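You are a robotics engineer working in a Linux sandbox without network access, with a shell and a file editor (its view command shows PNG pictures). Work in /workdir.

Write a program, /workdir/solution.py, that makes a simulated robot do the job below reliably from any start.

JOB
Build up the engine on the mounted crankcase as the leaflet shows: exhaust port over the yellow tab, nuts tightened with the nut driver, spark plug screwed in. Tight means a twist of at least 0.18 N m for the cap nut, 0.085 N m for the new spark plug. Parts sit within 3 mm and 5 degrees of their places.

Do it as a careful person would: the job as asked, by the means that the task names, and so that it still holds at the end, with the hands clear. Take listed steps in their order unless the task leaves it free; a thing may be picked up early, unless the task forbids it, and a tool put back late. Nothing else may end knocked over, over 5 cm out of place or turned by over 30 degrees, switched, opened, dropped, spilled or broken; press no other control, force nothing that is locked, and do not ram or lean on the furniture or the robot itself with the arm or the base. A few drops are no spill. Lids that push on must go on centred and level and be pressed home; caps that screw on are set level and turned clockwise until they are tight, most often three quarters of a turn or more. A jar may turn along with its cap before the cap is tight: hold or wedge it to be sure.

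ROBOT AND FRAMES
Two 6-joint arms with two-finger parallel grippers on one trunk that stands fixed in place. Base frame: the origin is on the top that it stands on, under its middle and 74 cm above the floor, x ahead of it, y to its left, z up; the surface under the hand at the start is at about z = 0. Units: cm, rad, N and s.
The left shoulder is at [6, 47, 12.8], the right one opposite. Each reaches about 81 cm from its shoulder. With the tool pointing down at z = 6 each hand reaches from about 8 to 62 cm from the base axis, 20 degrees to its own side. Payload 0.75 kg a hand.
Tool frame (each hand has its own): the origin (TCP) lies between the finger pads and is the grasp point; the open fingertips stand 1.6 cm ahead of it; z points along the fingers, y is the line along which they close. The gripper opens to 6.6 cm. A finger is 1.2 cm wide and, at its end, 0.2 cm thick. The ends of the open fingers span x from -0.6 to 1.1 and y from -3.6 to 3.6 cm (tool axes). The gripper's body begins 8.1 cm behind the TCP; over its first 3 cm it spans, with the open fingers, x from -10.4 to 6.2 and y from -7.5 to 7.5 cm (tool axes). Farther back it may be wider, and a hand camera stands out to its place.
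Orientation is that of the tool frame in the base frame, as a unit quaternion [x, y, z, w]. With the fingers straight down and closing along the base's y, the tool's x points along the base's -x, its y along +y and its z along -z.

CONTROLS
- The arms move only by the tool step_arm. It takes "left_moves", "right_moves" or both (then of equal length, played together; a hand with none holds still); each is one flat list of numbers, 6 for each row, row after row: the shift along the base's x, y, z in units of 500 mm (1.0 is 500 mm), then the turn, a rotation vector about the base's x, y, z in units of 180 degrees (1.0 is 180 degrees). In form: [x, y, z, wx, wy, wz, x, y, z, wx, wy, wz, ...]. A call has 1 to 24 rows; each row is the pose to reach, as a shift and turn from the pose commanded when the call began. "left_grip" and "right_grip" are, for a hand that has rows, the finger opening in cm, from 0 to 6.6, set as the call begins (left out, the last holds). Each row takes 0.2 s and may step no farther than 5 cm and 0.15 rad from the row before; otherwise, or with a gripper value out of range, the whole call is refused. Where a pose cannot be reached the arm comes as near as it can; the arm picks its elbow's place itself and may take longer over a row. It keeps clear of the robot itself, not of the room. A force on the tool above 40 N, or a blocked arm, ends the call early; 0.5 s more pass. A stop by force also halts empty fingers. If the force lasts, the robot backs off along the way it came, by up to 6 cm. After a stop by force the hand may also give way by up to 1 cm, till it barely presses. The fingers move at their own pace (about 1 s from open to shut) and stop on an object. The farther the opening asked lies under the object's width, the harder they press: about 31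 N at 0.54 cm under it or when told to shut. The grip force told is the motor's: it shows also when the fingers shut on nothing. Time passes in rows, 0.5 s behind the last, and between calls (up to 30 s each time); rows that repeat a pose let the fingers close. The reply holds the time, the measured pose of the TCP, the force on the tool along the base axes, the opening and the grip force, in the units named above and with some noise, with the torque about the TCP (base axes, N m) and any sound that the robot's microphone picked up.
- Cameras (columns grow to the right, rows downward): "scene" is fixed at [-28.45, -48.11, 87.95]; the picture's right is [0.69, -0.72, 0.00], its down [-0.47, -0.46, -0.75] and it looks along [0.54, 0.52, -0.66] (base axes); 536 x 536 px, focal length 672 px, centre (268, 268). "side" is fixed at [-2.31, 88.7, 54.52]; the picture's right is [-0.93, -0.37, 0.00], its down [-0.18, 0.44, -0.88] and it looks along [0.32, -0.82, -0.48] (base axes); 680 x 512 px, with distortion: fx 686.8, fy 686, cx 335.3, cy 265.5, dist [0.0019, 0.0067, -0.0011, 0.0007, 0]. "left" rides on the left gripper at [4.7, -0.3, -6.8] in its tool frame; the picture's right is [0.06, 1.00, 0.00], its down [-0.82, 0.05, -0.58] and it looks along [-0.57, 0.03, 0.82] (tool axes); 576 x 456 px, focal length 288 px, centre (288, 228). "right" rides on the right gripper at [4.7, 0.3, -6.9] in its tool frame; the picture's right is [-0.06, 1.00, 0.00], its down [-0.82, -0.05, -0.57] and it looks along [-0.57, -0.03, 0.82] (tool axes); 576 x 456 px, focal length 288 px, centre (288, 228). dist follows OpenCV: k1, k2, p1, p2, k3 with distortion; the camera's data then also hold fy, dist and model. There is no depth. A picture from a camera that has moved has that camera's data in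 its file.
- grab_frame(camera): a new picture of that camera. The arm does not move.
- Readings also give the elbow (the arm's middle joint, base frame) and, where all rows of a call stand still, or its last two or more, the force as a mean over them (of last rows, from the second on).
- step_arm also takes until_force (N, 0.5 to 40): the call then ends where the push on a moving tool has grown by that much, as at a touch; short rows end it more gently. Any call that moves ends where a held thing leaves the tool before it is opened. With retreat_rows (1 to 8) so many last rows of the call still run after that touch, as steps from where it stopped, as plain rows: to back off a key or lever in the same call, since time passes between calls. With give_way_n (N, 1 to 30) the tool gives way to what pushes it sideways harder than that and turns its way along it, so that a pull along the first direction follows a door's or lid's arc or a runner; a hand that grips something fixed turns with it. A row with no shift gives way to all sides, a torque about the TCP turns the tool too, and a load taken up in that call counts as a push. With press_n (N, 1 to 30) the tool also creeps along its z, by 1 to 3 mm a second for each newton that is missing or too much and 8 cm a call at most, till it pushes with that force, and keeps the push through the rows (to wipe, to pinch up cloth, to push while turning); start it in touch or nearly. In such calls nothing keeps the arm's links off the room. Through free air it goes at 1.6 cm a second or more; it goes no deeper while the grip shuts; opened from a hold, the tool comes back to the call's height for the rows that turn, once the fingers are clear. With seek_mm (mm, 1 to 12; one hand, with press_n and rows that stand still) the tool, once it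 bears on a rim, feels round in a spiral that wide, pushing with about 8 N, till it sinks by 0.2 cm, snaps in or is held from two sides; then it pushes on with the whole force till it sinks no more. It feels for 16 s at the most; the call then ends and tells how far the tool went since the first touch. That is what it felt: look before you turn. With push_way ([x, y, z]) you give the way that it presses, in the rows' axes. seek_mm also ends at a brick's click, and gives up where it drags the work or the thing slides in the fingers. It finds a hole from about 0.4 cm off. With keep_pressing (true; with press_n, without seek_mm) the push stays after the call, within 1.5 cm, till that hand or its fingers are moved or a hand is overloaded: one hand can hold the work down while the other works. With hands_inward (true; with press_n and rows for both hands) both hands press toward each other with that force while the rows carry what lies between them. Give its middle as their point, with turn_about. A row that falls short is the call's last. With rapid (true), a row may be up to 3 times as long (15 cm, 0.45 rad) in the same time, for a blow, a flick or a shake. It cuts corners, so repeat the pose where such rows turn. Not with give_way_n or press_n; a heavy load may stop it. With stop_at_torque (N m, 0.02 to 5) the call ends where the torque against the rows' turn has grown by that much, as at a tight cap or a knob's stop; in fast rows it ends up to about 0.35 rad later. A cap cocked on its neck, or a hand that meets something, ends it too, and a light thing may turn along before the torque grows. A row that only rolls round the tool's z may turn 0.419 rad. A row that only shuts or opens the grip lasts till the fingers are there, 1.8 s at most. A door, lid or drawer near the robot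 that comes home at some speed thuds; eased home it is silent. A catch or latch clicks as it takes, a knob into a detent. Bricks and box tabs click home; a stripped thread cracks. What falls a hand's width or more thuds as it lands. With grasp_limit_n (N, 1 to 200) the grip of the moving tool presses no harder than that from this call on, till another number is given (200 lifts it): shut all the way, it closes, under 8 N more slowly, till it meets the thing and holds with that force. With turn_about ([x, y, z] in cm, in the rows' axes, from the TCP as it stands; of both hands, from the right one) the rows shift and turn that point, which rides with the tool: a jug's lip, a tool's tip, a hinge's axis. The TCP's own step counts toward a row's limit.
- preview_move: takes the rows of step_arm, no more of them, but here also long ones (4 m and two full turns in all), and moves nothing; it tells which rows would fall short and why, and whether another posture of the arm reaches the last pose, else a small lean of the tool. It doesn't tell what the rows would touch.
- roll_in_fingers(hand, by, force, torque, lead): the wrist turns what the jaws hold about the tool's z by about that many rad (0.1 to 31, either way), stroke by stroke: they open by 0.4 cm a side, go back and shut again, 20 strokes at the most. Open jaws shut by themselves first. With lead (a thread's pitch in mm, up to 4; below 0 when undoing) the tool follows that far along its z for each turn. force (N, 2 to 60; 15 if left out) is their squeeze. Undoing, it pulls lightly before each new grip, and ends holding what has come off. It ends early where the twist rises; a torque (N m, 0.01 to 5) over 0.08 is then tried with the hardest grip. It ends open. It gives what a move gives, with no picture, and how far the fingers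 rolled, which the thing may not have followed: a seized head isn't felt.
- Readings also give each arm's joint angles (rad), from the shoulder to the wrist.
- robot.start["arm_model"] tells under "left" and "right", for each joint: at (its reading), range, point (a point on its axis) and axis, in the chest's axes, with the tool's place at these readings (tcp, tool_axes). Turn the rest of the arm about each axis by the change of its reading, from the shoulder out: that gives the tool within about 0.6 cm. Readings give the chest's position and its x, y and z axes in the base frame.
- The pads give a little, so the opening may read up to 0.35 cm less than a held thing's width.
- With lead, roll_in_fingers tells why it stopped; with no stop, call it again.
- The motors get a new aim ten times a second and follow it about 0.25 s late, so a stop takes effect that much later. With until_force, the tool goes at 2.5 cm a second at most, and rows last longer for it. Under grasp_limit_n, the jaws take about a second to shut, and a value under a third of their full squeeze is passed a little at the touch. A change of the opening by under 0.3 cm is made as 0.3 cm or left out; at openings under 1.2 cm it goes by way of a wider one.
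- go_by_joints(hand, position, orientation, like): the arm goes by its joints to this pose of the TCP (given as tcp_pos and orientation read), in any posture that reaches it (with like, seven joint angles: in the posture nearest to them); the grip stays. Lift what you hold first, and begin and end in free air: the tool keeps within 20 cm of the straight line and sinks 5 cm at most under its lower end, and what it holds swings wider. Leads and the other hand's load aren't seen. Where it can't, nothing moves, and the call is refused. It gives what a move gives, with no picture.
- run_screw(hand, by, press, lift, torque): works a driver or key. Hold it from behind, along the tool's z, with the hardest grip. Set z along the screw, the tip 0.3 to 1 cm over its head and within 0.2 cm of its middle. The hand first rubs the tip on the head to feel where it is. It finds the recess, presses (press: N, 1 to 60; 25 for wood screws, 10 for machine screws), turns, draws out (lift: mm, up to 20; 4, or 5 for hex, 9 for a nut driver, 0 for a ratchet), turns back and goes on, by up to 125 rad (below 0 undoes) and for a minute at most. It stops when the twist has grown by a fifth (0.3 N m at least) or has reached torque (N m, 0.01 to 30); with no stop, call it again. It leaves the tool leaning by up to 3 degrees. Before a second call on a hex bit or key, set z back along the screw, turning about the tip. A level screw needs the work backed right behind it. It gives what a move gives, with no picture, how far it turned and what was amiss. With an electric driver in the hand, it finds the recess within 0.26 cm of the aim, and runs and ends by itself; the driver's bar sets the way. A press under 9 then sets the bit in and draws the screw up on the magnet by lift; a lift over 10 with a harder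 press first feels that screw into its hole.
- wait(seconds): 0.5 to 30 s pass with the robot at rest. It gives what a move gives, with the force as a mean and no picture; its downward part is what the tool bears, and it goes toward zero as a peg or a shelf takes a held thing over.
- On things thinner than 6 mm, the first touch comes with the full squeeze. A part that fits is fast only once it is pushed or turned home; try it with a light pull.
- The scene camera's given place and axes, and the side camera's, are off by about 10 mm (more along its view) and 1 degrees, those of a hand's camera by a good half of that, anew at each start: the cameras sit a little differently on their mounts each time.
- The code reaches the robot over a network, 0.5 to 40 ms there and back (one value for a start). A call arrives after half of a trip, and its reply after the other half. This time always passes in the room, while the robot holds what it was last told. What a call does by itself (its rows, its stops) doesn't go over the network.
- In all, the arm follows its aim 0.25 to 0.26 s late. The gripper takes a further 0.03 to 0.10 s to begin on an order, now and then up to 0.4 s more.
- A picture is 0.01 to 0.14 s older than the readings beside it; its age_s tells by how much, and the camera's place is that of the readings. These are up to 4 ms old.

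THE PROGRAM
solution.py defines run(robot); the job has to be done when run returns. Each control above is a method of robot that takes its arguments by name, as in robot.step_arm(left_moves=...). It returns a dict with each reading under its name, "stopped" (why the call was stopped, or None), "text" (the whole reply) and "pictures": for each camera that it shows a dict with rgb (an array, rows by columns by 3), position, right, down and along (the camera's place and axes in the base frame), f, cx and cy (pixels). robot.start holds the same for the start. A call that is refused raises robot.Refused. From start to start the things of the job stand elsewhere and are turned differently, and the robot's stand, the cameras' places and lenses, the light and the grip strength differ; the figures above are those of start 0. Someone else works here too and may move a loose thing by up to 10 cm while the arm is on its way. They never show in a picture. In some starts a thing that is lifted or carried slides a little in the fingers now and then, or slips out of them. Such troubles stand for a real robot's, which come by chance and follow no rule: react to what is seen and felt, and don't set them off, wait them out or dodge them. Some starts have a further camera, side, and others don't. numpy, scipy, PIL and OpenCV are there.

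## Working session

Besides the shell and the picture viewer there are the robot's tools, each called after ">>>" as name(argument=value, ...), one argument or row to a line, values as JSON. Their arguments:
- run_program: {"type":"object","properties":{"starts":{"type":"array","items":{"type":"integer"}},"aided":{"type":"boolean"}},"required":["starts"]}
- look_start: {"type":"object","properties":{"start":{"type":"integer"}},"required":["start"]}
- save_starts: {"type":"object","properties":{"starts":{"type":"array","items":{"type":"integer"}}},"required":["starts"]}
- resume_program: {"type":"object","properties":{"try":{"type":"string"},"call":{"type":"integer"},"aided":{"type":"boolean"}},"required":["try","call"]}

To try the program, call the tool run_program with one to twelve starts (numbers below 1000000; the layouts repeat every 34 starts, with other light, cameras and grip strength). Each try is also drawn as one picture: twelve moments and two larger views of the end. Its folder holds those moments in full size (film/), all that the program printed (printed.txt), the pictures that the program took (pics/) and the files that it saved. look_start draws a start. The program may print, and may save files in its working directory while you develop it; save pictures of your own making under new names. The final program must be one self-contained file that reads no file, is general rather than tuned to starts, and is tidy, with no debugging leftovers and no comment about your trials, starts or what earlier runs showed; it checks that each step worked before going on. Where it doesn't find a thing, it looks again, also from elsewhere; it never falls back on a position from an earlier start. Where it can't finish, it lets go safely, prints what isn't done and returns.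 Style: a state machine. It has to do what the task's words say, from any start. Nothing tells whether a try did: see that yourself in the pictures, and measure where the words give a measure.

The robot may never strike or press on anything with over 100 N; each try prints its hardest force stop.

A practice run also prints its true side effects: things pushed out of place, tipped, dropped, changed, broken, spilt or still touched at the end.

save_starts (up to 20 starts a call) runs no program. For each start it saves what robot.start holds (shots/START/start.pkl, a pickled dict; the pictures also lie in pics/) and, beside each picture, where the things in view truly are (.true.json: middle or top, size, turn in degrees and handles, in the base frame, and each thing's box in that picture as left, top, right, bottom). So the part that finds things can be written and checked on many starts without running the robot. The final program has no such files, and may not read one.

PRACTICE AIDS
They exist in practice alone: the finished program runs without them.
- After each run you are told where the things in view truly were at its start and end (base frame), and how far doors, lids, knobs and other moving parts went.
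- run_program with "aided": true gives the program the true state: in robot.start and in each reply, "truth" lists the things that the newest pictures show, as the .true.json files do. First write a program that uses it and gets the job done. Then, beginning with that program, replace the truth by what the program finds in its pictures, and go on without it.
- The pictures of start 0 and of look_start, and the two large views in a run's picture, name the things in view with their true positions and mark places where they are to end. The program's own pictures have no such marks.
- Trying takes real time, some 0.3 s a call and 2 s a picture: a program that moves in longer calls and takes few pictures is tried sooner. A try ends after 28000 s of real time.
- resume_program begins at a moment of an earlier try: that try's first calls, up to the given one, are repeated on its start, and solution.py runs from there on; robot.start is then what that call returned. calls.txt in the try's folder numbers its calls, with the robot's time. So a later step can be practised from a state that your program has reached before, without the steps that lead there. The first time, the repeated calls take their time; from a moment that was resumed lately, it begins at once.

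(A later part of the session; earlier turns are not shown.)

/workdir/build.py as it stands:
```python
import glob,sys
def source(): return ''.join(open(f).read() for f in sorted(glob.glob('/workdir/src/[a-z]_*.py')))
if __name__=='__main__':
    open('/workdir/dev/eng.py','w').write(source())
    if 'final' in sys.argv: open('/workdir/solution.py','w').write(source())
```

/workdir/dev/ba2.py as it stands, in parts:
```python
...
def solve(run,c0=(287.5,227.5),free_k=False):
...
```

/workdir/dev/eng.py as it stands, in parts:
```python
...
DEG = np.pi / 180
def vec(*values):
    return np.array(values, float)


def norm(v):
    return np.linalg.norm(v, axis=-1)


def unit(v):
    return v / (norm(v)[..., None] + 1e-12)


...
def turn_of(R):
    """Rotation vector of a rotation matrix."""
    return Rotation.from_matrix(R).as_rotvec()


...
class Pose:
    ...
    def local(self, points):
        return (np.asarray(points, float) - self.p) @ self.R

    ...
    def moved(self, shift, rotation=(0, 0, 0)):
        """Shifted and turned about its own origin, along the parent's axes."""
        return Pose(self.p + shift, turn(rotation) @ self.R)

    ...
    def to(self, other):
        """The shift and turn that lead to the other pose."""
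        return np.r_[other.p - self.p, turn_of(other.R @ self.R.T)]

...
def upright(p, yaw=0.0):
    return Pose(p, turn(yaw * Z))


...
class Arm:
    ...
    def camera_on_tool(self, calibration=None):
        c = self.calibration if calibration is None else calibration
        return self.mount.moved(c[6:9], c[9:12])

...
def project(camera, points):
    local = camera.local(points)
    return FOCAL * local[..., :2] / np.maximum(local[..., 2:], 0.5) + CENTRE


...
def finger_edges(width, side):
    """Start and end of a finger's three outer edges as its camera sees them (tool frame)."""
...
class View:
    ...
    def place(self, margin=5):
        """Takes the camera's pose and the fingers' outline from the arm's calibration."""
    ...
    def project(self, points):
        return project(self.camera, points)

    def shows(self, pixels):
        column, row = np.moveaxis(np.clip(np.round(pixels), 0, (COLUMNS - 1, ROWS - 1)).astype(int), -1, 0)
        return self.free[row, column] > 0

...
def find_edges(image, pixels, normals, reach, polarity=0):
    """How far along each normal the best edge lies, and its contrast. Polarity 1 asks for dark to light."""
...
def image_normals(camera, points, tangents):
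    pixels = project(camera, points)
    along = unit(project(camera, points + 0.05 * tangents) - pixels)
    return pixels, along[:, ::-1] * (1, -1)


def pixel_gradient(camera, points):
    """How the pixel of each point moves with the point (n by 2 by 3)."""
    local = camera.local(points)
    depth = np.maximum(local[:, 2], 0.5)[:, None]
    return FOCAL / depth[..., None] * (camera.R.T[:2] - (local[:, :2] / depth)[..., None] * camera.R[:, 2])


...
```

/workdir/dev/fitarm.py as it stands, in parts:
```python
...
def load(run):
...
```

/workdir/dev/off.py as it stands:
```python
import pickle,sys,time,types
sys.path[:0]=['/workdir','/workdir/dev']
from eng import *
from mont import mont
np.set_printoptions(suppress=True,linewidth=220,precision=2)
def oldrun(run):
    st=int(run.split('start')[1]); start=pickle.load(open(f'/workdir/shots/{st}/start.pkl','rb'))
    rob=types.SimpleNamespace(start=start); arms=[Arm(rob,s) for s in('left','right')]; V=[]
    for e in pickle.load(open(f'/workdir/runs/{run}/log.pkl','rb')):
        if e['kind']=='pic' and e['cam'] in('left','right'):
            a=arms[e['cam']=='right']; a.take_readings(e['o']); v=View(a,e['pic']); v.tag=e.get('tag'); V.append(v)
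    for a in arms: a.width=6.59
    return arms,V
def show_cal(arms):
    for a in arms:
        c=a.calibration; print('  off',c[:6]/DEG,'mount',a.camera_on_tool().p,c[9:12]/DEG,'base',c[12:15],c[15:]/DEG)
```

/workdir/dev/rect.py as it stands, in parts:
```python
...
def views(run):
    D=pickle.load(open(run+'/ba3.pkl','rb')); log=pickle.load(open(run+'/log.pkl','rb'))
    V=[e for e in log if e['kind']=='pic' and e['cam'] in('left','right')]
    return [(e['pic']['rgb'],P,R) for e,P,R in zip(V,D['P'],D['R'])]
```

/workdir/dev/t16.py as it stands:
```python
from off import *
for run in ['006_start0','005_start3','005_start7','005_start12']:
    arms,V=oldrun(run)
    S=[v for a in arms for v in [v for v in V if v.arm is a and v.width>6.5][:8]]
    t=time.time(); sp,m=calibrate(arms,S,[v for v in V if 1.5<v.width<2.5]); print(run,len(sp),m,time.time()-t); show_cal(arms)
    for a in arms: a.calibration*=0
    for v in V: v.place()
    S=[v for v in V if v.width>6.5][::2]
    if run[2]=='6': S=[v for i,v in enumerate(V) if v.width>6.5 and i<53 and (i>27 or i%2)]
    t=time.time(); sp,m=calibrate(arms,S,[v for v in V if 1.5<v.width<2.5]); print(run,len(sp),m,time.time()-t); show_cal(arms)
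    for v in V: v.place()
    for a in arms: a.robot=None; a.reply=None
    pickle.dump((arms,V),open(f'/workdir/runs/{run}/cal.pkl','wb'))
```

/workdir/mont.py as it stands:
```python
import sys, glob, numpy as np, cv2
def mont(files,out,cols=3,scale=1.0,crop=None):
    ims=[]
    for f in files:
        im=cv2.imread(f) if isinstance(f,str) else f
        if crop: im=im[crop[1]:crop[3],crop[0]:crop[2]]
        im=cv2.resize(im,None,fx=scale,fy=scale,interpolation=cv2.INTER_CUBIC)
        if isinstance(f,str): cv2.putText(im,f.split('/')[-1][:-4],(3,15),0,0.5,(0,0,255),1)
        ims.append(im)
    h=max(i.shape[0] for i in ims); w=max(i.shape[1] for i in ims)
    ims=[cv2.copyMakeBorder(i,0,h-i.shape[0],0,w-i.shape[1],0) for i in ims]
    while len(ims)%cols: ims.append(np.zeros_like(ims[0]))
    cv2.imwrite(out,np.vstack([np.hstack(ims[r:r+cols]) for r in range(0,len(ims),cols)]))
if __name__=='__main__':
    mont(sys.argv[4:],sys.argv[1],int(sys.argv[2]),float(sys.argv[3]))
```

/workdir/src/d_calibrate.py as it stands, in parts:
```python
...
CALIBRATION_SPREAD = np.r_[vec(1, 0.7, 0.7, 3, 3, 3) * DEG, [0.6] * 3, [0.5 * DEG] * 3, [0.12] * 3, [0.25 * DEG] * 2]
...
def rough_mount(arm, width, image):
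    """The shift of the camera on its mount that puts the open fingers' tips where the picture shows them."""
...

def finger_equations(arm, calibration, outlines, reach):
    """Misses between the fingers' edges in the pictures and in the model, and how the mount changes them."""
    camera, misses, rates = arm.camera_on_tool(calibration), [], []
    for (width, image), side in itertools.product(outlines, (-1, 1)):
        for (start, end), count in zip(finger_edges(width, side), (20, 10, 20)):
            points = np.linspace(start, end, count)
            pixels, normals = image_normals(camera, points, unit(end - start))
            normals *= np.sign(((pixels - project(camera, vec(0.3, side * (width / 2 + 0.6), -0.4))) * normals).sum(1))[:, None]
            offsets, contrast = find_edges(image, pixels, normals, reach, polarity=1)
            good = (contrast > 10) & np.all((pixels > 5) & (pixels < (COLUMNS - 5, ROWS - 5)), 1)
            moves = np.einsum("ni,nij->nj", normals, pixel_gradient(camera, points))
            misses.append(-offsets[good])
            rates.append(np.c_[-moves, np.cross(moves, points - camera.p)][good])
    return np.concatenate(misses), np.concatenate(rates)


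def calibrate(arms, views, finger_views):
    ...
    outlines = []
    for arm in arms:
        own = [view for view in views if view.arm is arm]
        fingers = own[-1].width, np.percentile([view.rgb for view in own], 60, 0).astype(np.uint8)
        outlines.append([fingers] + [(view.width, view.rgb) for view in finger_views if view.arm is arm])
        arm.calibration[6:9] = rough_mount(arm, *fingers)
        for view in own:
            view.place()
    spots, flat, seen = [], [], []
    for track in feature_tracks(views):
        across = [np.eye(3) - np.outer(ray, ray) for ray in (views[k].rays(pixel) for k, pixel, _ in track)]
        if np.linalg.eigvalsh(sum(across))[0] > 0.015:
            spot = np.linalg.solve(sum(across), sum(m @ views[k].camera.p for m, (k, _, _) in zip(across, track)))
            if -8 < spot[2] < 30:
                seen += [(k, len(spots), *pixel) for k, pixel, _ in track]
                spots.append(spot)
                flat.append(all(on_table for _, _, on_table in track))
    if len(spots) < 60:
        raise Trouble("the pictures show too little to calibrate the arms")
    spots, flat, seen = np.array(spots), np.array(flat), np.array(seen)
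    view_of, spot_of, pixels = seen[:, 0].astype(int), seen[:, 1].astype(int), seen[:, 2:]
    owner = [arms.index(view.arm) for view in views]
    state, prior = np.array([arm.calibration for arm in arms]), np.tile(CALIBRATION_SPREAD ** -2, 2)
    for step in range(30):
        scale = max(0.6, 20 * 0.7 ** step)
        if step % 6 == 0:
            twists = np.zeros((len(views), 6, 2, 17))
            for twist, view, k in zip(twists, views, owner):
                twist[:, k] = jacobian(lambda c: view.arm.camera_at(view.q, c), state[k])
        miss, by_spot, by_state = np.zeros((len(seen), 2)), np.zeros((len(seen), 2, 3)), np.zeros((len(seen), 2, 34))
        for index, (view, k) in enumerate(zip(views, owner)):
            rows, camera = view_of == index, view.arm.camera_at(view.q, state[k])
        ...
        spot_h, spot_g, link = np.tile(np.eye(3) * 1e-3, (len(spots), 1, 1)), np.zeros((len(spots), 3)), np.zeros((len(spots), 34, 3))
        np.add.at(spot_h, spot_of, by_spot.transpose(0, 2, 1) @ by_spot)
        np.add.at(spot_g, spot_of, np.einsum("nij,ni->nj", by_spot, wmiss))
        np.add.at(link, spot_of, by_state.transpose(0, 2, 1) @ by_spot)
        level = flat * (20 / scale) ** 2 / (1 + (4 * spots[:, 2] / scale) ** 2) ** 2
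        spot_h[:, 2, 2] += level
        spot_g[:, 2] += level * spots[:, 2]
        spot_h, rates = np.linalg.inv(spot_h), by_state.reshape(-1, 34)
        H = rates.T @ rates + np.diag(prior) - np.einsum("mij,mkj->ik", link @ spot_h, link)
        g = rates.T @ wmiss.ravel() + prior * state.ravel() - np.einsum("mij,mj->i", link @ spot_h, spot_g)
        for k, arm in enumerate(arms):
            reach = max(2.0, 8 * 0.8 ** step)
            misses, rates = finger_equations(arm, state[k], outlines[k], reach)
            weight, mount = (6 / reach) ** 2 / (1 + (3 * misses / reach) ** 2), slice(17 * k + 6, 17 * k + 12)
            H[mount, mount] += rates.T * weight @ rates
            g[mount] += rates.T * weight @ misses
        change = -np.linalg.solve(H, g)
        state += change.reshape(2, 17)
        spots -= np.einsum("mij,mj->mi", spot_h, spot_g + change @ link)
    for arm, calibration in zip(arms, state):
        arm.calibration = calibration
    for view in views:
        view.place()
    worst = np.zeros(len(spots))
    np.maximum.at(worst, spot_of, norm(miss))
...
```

View /workdir/view/m.png

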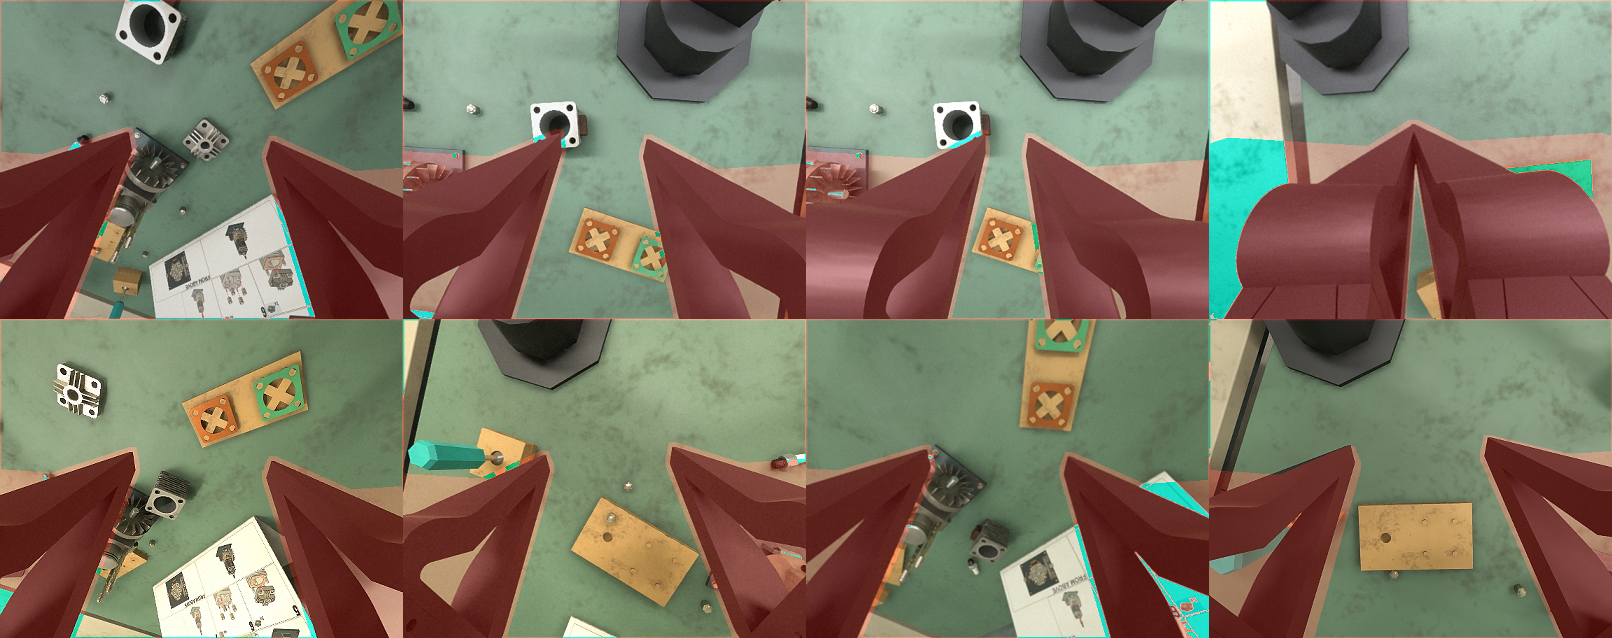

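```bash
cd /workdir/dev; python3 - <<'E'
from off import *
ims=[]
for run in ['005_start3','005_start7','005_start12']:
    arms,V=pickle.load(open(f'/workdir/runs/{run}/cal.pkl','rb'))
    for a in arms:
        im=np.percentile([v.rgb for v in V[::2] if v.arm is a],60,0).astype(np.uint8)
        print(np.median(im[:150,:,1]),rough_mount(a,6.59,im)+a.mount.p,a.camera_on_tool().p)
        ims.append((255*(im[140:330,60:516,::-1]/255.)**.6).astype(np.uint8))
mont(ims,'/workdir/view/m.png',2,1.7)
E
```

```text
165.0 [ 5.5  -0.31 -6.79] [ 5.38 -0.44 -6.86]
159.0 [ 5.71  0.12 -7.79] [ 5.69  0.27 -7.8 ]
143.0 [ 5.33  0.18 -6.77] [ 5.27  0.29 -6.79]
152.0 [ 4.99 -0.11 -7.31] [ 5.16  0.03 -7.32]
183.0 [ 4.69 -0.28 -6.57] [ 4.67 -0.33 -6.58]
163.0 [ 5.24  0.21 -6.59] [ 5.23  0.25 -6.57]
```

View /workdir/view/m.png

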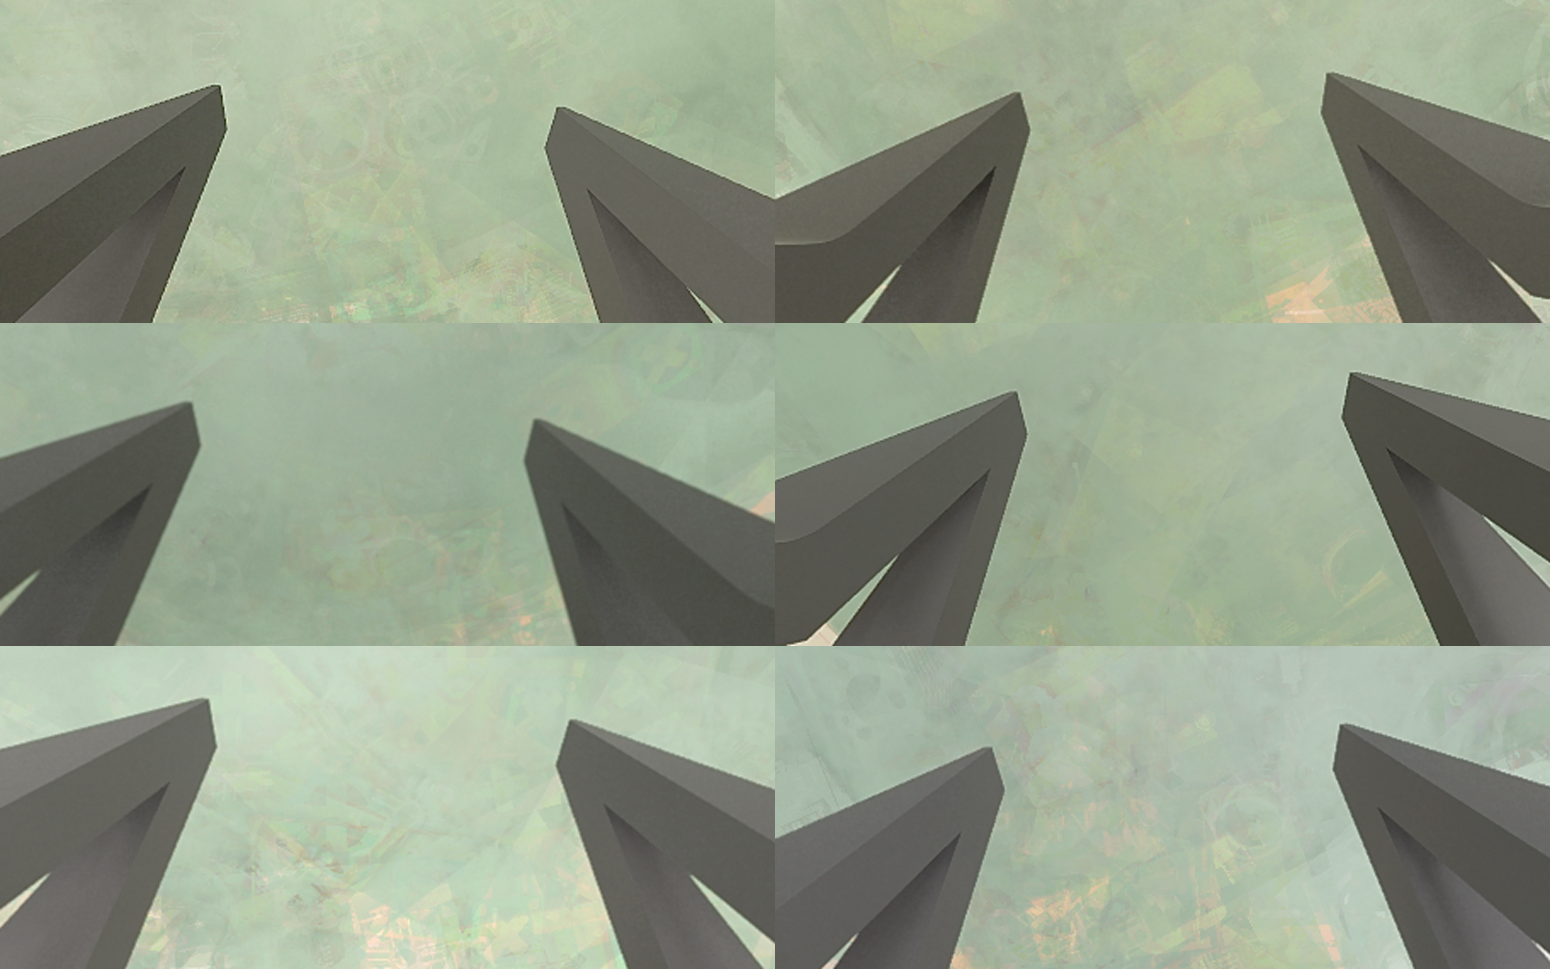

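```bash
cd /workdir/src; python3 - <<'E'
s=open('d_calibrate.py').read()
a=s.index("def finger_equations("); b=s.index("    spots, flat, seen = [], [], []")
s=s[:a]+'''def fit_mount(arm, outlines):
    """Fits the camera's mount to the fingers' edges in (opening, picture) pairs. Returns its information matrix."""
    arm.calibration[6:12] = np.r_[rough_mount(arm, *outlines[0]), 0, 0, 0]
    for reach in (8, 6, 4, 3, 2, 2):
        camera, H = arm.camera_on_tool(), np.diag(CALIBRATION_SPREAD[6:12] ** -2)
        g = H @ arm.calibration[6:12]
        for (width, image), side in itertools.product(outlines, (-1, 1)):
            inside = project(camera, vec(0.3, side * (width / 2 + 0.6), -0.4))
            for (start, end), count in zip(finger_edges(width, side), (20, 10, 20)):
                points = np.linspace(start, end, count)
                pixels, normals = image_normals(camera, points, unit(end - start))
                normals *= np.sign(((pixels - inside) * normals).sum(1))[:, None]
                offsets, contrast = find_edges(image, pixels, normals, reach, polarity=1)
                moves = np.einsum("ni,nij->nj", normals, pixel_gradient(camera, points))
                rates = np.c_[-moves, np.cross(moves, points - camera.p)]
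                weight = (contrast > 15) * (5 / reach) ** 2 / (1 + (3 * offsets / reach) ** 2)
                H += rates.T * weight @ rates
                g -= rates.T * weight @ offsets
        arm.calibration[6:12] -= np.linalg.solve(H, g)
    return H


def calibrate(arms, views, finger_views):
    """Bundle adjustment of both arms' calibrations. Returns the spots' places and the median miss in pixels."""
    prior = np.diag(np.tile(CALIBRATION_SPREAD ** -2, 2))
    for k, arm in enumerate(arms):
        own = [view for view in views if view.arm is arm]
        outlines = [(own[-1].width, np.percentile([view.rgb for view in own], 60, 0).astype(np.uint8))]
        outlines += [(view.width, view.rgb) for view in finger_views if view.arm is arm]
        arm.calibration = np.zeros(17)
        prior[17 * k + 6:17 * k + 12, 17 * k + 6:17 * k + 12] = fit_mount(arm, outlines)
        for view in own:
            view.place()
'''+s[b:]
s=s.replace('''    state, prior = np.array([arm.calibration for arm in arms]), np.tile(CALIBRATION_SPREAD ** -2, 2)
''','''    first = np.array([arm.calibration for arm in arms])
    state = first.copy()
''')
a=s.index("        for k, arm in enumerate(arms):\n            reach"); b=s.index("        change = -np.linalg.solve(H, g)")
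s=s[:a]+s[b:]
s=s.replace("+ np.diag(prior) -","+ prior -").replace("+ prior * state.ravel() -","+ prior @ (state - first).ravel() -").replace("range(30)","range(26)")
open('d_calibrate.py','w').write(s)
E
cat > e_outline.py <<'E'


# ----------------------------------------------------------------------------- outlines of things

PITCH, HOLE_R, STUD_R = 2.17, 0.46, 0.35
CORNERS = np.array([(1, 1, 0), (-1, -1, 0), (-1, 1, 0), (1, -1, 0)]) * PITCH


def line(start, end, gap=0.2):
    """Points and tangents (n by 6) along an edge."""
    start, end = np.array(start, float), np.array(end, float)
    count = max(1, int(round(norm(end - start) / gap)))
    points = start + (end - start) * ((np.arange(count) + 0.5) / count)[:, None]
    return np.c_[points, np.tile(unit(end - start), (count, 1))]


def arc(centre, radius, gap=0.2, start=0.0, end=2 * np.pi):
    count = max(2, int(round(radius * (end - start) / gap)))
    angles = start + (end - start) * (np.arange(count) + 0.5) / count
    out = np.c_[np.cos(angles), np.sin(angles), 0 * angles]
    return np.c_[centre + radius * out, np.cross(Z, out)]


def rectangle(half_x, half_y, z, corner=0.0, gap=0.2):
    edges = []
    for k, (a, b) in enumerate([(half_x, half_y), (half_y, half_x)] * 2):
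        side = line((a, corner - b, z), (a, b - corner, z), gap)
        if corner:
            side = np.r_[side, arc(vec(a - corner, b - corner, z), corner, gap, 0, np.pi / 2)]
        edges.append(placed(upright((0, 0, 0), k * np.pi / 2), side))
    return np.concatenate(edges)


def placed(pose, edges):
    return np.c_[pose(edges[:, :3]), edges[:, 3:] @ pose.R.T]


def rod(centre, radius, low, high, eye, gap=0.2):
    """The two outer edges of an upright cylinder as seen from the eye."""
    toward = (eye - centre) * (1, 1, 0)
    slant = min(radius / norm(toward), 1.0)
    edges = [centre + radius * (slant * unit(toward) + side * np.sqrt(1 - slant ** 2) * np.cross(Z, unit(toward)))
             for side in (-1, 1)]
    return np.concatenate([line(edge + low * Z, edge + high * Z, gap) for edge in edges])


def behind_box(points, eye, low, high):
    """Which points a box hides from the eye."""
    with np.errstate(divide="ignore", invalid="ignore"):
        a, b = (np.array(low) - points) / (eye - points), (np.array(high) - points) / (eye - points)
    enter, leave = np.nanmax(np.minimum(a, b), 1), np.nanmin(np.maximum(a, b), 1)
    return (enter < leave) & (leave > 0) & (enter < 1)


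def behind_rod(points, eye, centre, radius, low, high):
    """Which points an upright cylinder hides from the eye."""
    ray, start = eye - points, points - centre
    a, b, c = (ray[:, :2] ** 2).sum(1) + 1e-9, (ray[:, :2] * start[:, :2]).sum(1), (start[:, :2] ** 2).sum(1) - radius ** 2
    root = np.sqrt(np.maximum(b * b - a * c, 0))
    rise = np.where(abs(ray[:, 2]) < 1e-6, 1e-6, ray[:, 2])
    caps = (low - start[:, 2]) / rise, (high - start[:, 2]) / rise
    enter, leave = np.maximum((-b - root) / a, np.minimum(*caps)), np.minimum((root - b) / a, np.maximum(*caps))
    return (enter < leave) & (leave > 0.003) & (enter < 1)


def match_outline(view, outline, pose, reach, hidden=None):
    """The outline's visible points with their normals in the picture, and the edges found along these."""
    edges = placed(pose, outline(pose.local(view.camera.p)))
    pixels, normals = image_normals(view.camera, edges[:, :3], edges[:, 3:])
    shown = view.shows(pixels) & view.shows(pixels + reach * normals) & view.shows(pixels - reach * normals)
    if hidden is not None:
        shown &= ~hidden(edges[:, :3], view.camera.p)
    if not shown.any():
        return edges[:0, :3], normals[:0], np.zeros(0), np.zeros(0)
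    return (edges[shown, :3], normals[shown], *find_edges(view.rgb, pixels[shown], normals[shown], reach))


def fit_outline(views, outline, pose, spread, reaches=(6, 4, 2.5, 2), hidden=None):
    """Moves a thing's pose till its outline lies on the edges in the views.

    outline(eye) gives the edges in the thing's own frame; spread is how far the pose may be off (shifts and turns
    along the base's axes). Returns the pose and the share of the outline that the pictures bear out.
    """
    first, stiffness, share = pose, np.maximum(spread, 1e-5) ** -2.0, 0.0
    for reach in reaches:
        rates, offsets, strong = [], [], []
        for view in views:
            points, normals, found, contrast = match_outline(view, outline, pose, reach, hidden)
            moves = np.einsum("ni,nij->nj", normals, pixel_gradient(view.camera, points))
            rates.append(np.c_[moves, np.cross(points - pose.p, moves)])
            offsets.append(found)
            strong.append(np.clip((contrast - 4) / 12, 0, 1))
        rates, offsets, strong = map(np.concatenate, (rates, offsets, strong))
        if len(offsets) < 12:
            return first, 0.0
        change, drift = np.zeros(6), first.to(pose)
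        for scale in (reach, reach / 2, reach / 3, reach / 4):
            weight = strong / (1 + ((offsets - rates @ change) / scale) ** 2) ** 2 / max(scale, 1) ** 2
            change = np.linalg.solve(rates.T * weight @ rates + np.diag(stiffness), rates.T * weight @ offsets - stiffness * drift)
        pose = pose.moved(change[:3], change[3:])
        share = float(np.mean(strong * (abs(offsets - rates @ change) < 1.0)))
    return pose, share
E
cd ..; python3 build.py; cd dev; python3 t16.py; cat >> off.py <<'E'
def draw(view,outline,pose,scale=3,half=70,hidden=None,reach=2):
    pts,n,off,con=match_outline(view,outline,pose,reach,hidden)
    uv=view.project(pts); c=(uv.min(0)+uv.max(0))/2 if len(uv) else view.project(pose.p)
    M=np.array([[scale,0,scale*(half-c[0])],[0,scale,scale*(half-c[1])]])
    im=cv2.warpAffine(view.rgb[...,::-1],M,(int(2*half*scale),)*2,flags=cv2.INTER_CUBIC)
    for p,o,k in zip(uv@M[:,:2].T+M[:,2],off,con):
        cv2.circle(im,tuple(int(x) for x in np.round(p*8)),8,(0,255,0) if abs(o)<1 and k>10 else (0,0,255),-1,cv2.LINE_AA,3)
    return im
def shape_fit(views,make,par,pose,spread,names=None,reaches=(5,3,2,2,2),psd=.3):
    """fit pose and shape parameters"""
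    par=np.array(par,float); p0=par.copy(); first=pose
    for reach in reaches:
        A=[];b=[];w=[]
        for v in views:
            eye=pose.local(v.camera.p); E,keep=make(par,eye,None)
            W=placed(pose,E); uv,n=image_normals(v.camera,W[:,:3],W[:,3:]); ok=v.shows(uv)&keep
            if not ok.any(): continue
            off,con=find_edges(v.rgb,uv[ok],n[ok],reach)
            mv=np.einsum('ni,nij->nj',n[ok],pixel_gradient(v.camera,W[ok,:3]))
            S=[(mv*((make(par+1e-4*e,eye,None)[0][ok,:3]-E[ok,:3])@pose.R.T)).sum(1)/1e-4 for e in np.eye(len(par))]
            A.append(np.c_[mv,np.cross(W[ok,:3]-pose.p,mv),np.array(S).T]); b.append(off); w.append(np.clip((con-4)/12,0,1))
        A,b,w=map(np.concatenate,(A,b,w)); st=np.r_[np.maximum(spread,1e-5)**-2.,np.ones(len(par))/psd**2]; x=np.zeros(A.shape[1])
        for sc in(reach,reach/2,reach/3,reach/4):
            ww=w/(1+((b-A@x)/sc)**2)**2; x=np.linalg.solve(A.T*ww@A+np.diag(st),A.T*ww@b-st*np.r_[first.to(pose),par-p0])
        pose=pose.moved(x[:3],x[3:6]); par+=x[6:]
    print('pose',pose.p,turn_of(pose.R)/DEG,'share',np.mean(w*(abs(b-A@x)<1)).round(2),dict(zip(names or range(99),par.round(3).tolist())))
    return par,pose
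def load(run): return pickle.load(open(f'/workdir/runs/{run}/cal.pkl','rb'))
E
cat > t17.py <<'E'
from off import *
arms,V=load('006_start0'); S=[V[i] for i in (28,29,30,31,32,43,44)]
names='pitch studr top deck deckh pr ptop px py pz'.split()
def make(p,eye,_):
    pitch,sr,top,deck,dh,pr,pt,px,py,pz=p; C=CORNERS/PITCH*pitch
    E=[rod(c,sr,deck+.5,deck+6.5,eye,.2501) for c in C]+[arc(c+top*Z,sr-.03,1e-9+(sr-.03)*2*np.pi/12) for c in C]+[rectangle(dh,dh,deck,.6,.3),arc(pt*Z,pr,pr*.1),rectangle(px,py,pz,0,.5)]
    E=np.concatenate(E); P=E[:,:3]
    hid=behind_rod(P,eye,vec(0,0,0),pr-.05,deck,pt-.05)|behind_box(P,eye,(-2.9,-2.9,0),(2.9,2.9,deck-.05))
    for c in C: hid|=behind_rod(P,eye,c,sr-.08,deck,top-.05)
    return E,~hid
par=[2.17,.35,17.6,9.9,3,1.9,12.7,5.8,7,.8]
pose=upright((32.3,7,0))
o=lambda eye:(lambda r:r[0][r[1]])(make(par,eye,0))
pose,sh=fit_outline(S,o,pose,vec(1,1,0,0,0,.2),(14,10,8,6,4,3)); print(pose.p,pose.yaw/DEG,sh)
par,pose=shape_fit(S,make,par,pose,vec(1,1,0,.003,.003,.2),names)
mont([draw(v,o,pose,2.2,110) for v in S],'/workdir/view/m.png',4)
E
python3 t17.py
```

```text
006_start0 599 0.21288258291678364 6.486027717590332
  off [ 0.13 -0.72 -0.4  -0.08  0.2   0.52] mount [ 5.31 -0.24 -6.59] [ 0.24 -0.02 -0.1 ] base [ 0.   -0.02 -0.05] [0.12 0.87]
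  off [ 0.41 -0.31  0.03 -2.24  0.2   0.63] mount [ 4.96  0.08 -7.15] [-0.35  0.01  0.44] base [-0.    0.02  0.21] [-0.37  0.34]
006_start0 649 0.25435501648729664 29.801141262054443
  off [ 0.29 -0.48 -0.39 -0.12  0.16  0.62] mount [ 5.3  -0.24 -6.59] [ 0.25  0.04 -0.08] base [ 0.    0.02 -0.01] [-0.1   0.78]
  off [ 0.53 -0.6  -0.16 -2.19  0.53  0.86] mount [ 4.96  0.06 -7.15] [-0.43 -0.    0.37] base [-0.   -0.02 -0.04] [-0.44  0.33]
005_start3 443 0.20238334144457665 5.036161661148071
  off [ 0.76  0.34  0.23  0.28 -3.19 -2.09] mount [ 5.38 -0.42 -6.85] [-0.22  0.7  -0.6 ] base [-0.01  0.04  0.12] [ 0.08 -0.37]
  off [-0.66 -0.37 -0.13 -0.15  1.12  2.2 ] mount [ 5.68  0.27 -7.79] [0.35 0.11 0.83] base [ 0.01 -0.04  0.08] [0.2  0.65]
005_start3 792 0.24330652226536947 12.053718328475952
  off [ 0.63  0.27  0.4   0.34 -3.31 -2.24] mount [ 5.38 -0.44 -6.86] [-0.3   0.73 -0.66] base [-0.01  0.04  0.14] [ 0.04 -0.45]
  off [-0.73 -0.53 -0.1  -0.11  1.16  2.16] mount [ 5.69  0.27 -7.8 ] [0.38 0.09 0.84] base [ 0.01 -0.04 -0.02] [0.19 0.56]
005_start7 711 0.20480408382483267 5.478363990783691
  off [ 0.02  0.12 -0.22 -0.02  0.43  6.16] mount [ 5.27  0.3  -6.78] [0.43 0.25 0.75] base [-0.01  0.19  0.  ] [ 0.   -0.04]
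  off [-1.15  0.32 -1.22  4.16  1.54 -0.66] mount [ 4.93 -0.1  -7.36] [ 0.03  0.38 -0.01] base [ 0.01 -0.19 -0.22] [ 0.49 -0.06]
005_start7 1141 0.23659378607943274 14.19038462638855
  off [ 0.01  0.19 -0.09  0.    0.27  6.11] mount [ 5.27  0.29 -6.79] [0.39 0.28 0.72] base [-0.01  0.21  0.01] [-0.1  -0.14]
  off [-1.18  0.29 -1.13  4.17  1.44 -0.7 ] mount [ 4.94 -0.09 -7.36] [0.04 0.36 0.01] base [ 0.01 -0.21 -0.14] [0.45 0.06]
005_start12 916 0.2071607456873274 6.022401809692383
  off [ 0.34 -0.75 -0.26 -1.44  1.54  2.07] mount [ 4.67 -0.32 -6.57] [-0.06 -0.05  0.03] base [-0.01  0.07 -0.05] [0.41 0.7 ]
  off [-0.73 -0.32 -0.1   2.67  0.81 -0.79] mount [ 5.22  0.26 -6.57] [-0.14 -0.09  0.63] base [ 0.01 -0.07  0.11] [-0.11  0.29]
005_start12 1435 0.23350607618735408 14.555439472198486
  off [ 0.36 -0.51 -0.47 -1.45  1.61  2.09] mount [ 4.67 -0.33 -6.57] [-0.09  0.01  0.02] base [-0.01  0.06 -0.06] [0.38 0.59]
  off [-0.8  -0.33 -0.06  2.68  0.78 -0.81] mount [ 5.22  0.25 -6.57] [-0.17 -0.12  0.61] base [ 0.01 -0.06  0.09] [-0.12  0.31]
[32.24  6.83 -0.  ] -0.1479964950971423 0.6091646552085876
pose [32.25  6.83 -0.  ] [ 0.06 -0.02 -0.2 ] share 0.74 {'pitch': 2.169, 'studr': 0.354, 'top': 17.453, 'deck': 9.732, 'deckh': 3.028, 'pr': 2.02, 'ptop': 12.433, 'px': 5.764, 'py': 6.996, 'pz': 0.738}
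```

View /workdir/view/m.png

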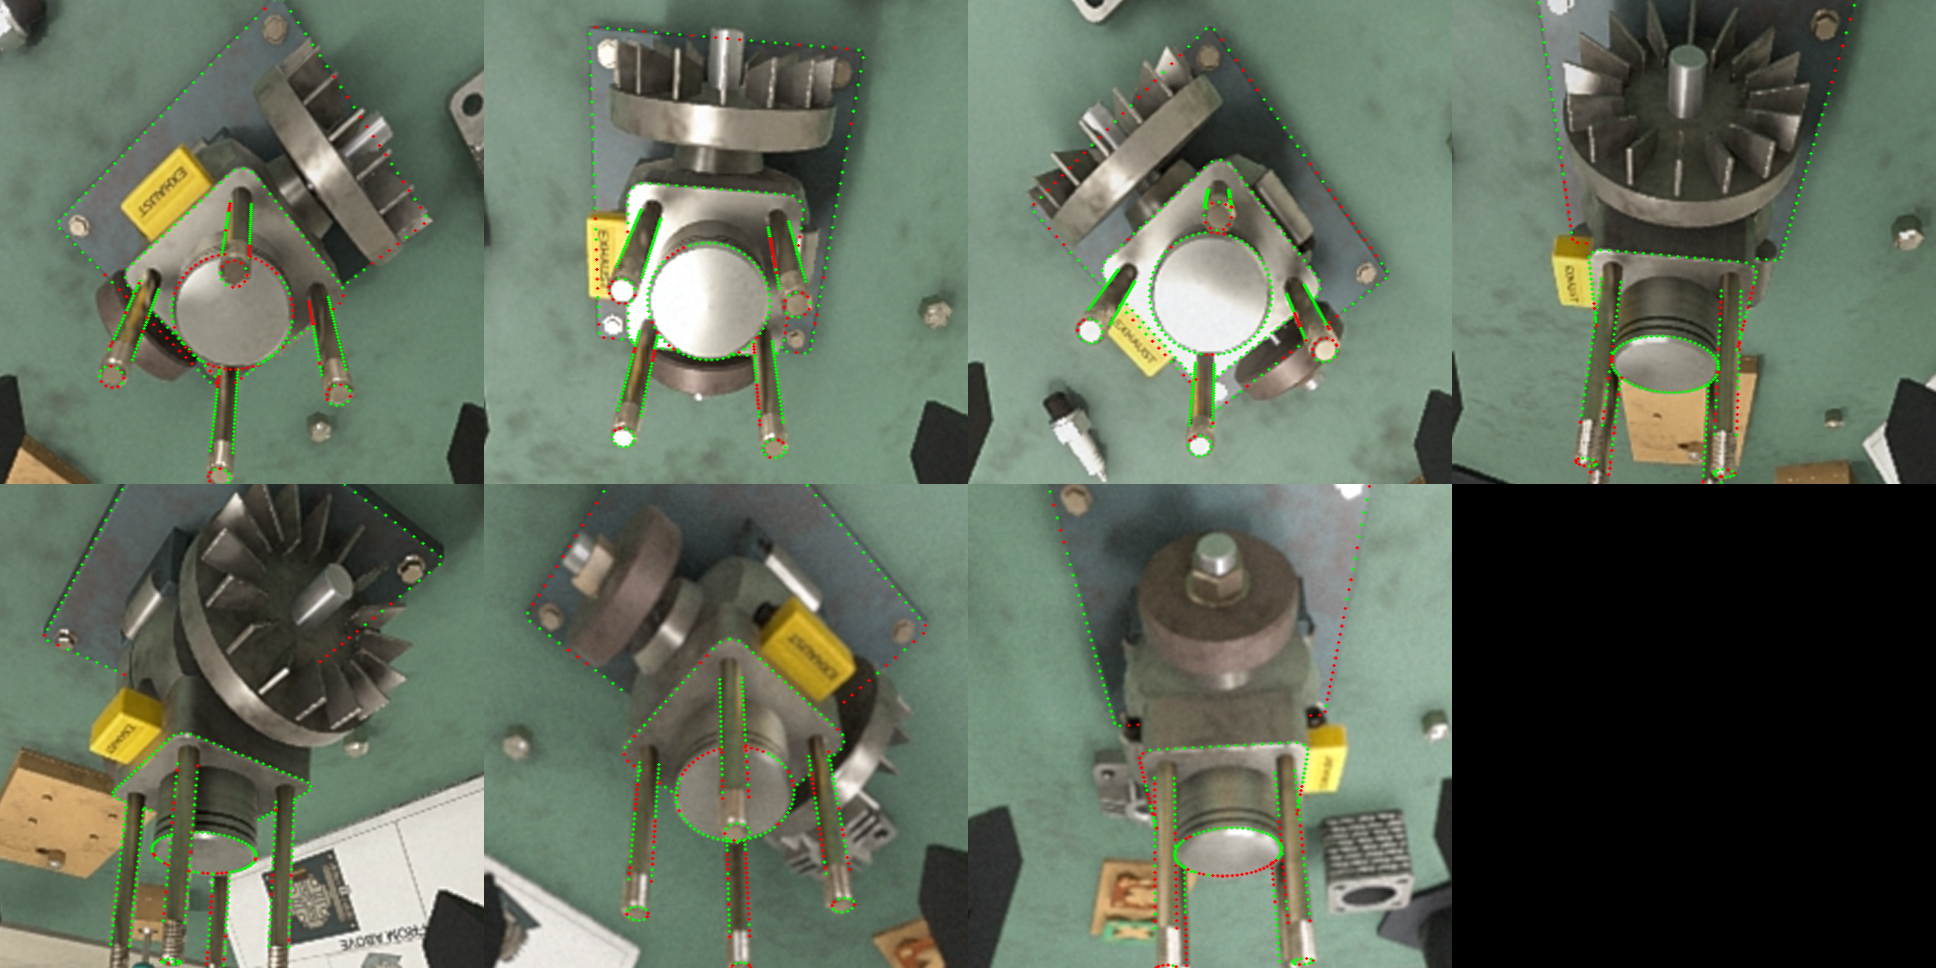

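```bash
cd /workdir/dev; cat > t18.py <<'E'
from off import *
arms,V=load('006_start0')
A=lambda c,r,n,a=0,b=2*np.pi: arc(np.array(c,float),r,r*(b-a)/n,a,b)
def rect(h,z,c,n=20):
    s=np.r_[line((h,c-h,z),(h,h-c,z),2*(h-c)/n),A((h-c,h-c,z),c,4,0,np.pi/2)]
    return np.concatenate([placed(upright((0,0,0),k*np.pi/2),s) for k in range(4)])
def plate(p,eye,_):
    h,c,hr,pitch,br,z=p; E=np.concatenate([rect(h,z,c),A((0,0,z),br,50)]+[A(k/PITCH*pitch+z*Z,hr,14) for k in CORNERS]); return E,np.ones(len(E),bool)
ims=[]
for name,idx,p,yaw,par in[('green',(35,36),(41.8,45,0),-106,[3,.6,.46,2.17,2.17,1.7]),('copper',(37,38),(39.2,35.7,0),-106,[3,.6,.46,2.17,2.05,1.7]),('barrel',(39,40,41,42),(21.7,29.5,0),-172,[3,.6,.46,2.17,2.05,5.4]),('head',(33,34),(37,19.9,0),-3,[3,.6,.46,2.17,1.3,1.3])]:
    S=[V[i] for i in idx]+V[:10]; mk=plate
    if name=='head':
        par=par[:4]+[1.3,1.3,2.6,.7,.75,.08]
        def mk(p,eye,_):
            h,c,hr,pitch,br,z,zt,pr,f,t=p
            fins=np.concatenate([line((1.5,y+s*t,zt),(h-.1,y+s*t,zt),(h-1.6)/5) for y in(-f,0,f) for s in(-1,1)])
            E=np.concatenate([rect(h,z,c),A((0,0,zt),br,30),A((0,0,zt),pr,20)]+[A(k/PITCH*pitch+z*Z,hr,14) for k in CORNERS]+[placed(upright((0,0,0),k*np.pi/2),fins) for k in range(4)])
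            return E,~(behind_box(E[:,:3],eye,(-3,-.8,1),(3,.8,2.5))|behind_box(E[:,:3],eye,(-.8,-3,1),(.8,3,2.5)))
    o=lambda eye:(lambda r:r[0][r[1]])(mk(par,eye,0))
    pose,sh=fit_outline(S,o,upright(p,yaw*DEG),vec(1,1,0,0,0,.2),(10,8,6,4,3)); print(name,sh)
    par,pose=shape_fit(S,mk,par,pose,vec(1,1,0,.003,.003,.2))
    ims+=[draw(v,o,pose,2.4,100) for v in S[:2]]
mont(ims,'/workdir/view/m.png',4)
for run,c in(('005_start3',None),('005_start7',None),('005_start12',None)):
    arms,V=load(run); ims=[]
E
python3 t18.py
```

```text
green 0.6483889685592987
pose [42.1  44.82 -0.  ] [  -0.03   -0.01 -106.1 ] share 0.8 {0: 2.964, 1: 0.534, 2: 0.423, 3: 2.138, 4: 2.139, 5: 1.5}
copper 0.6709383103526941
pose [39.29 35.57 -0.  ] [  -0.06    0.02 -105.44] share 0.77 {0: 2.947, 1: 0.5, 2: 0.413, 3: 2.132, 4: 2.035, 5: 1.599}
barrel 0.6423814569027896
pose [21.9  28.87 -0.  ] [  -0.     -0.04 -172.33] share 0.68 {0: 2.996, 1: 0.629, 2: 0.428, 3: 2.15, 4: 2.009, 5: 5.377}
head 0.7020521617171334
pose [37.19 19.8  -0.  ] [-0.01 -0.05 -3.05] share 0.83 {0: 3.016, 1: 0.679, 2: 0.413, 3: 2.16, 4: 1.326, 5: 1.148, 6: 2.503, 7: 0.724, 8: 0.682, 9: 0.05}
```

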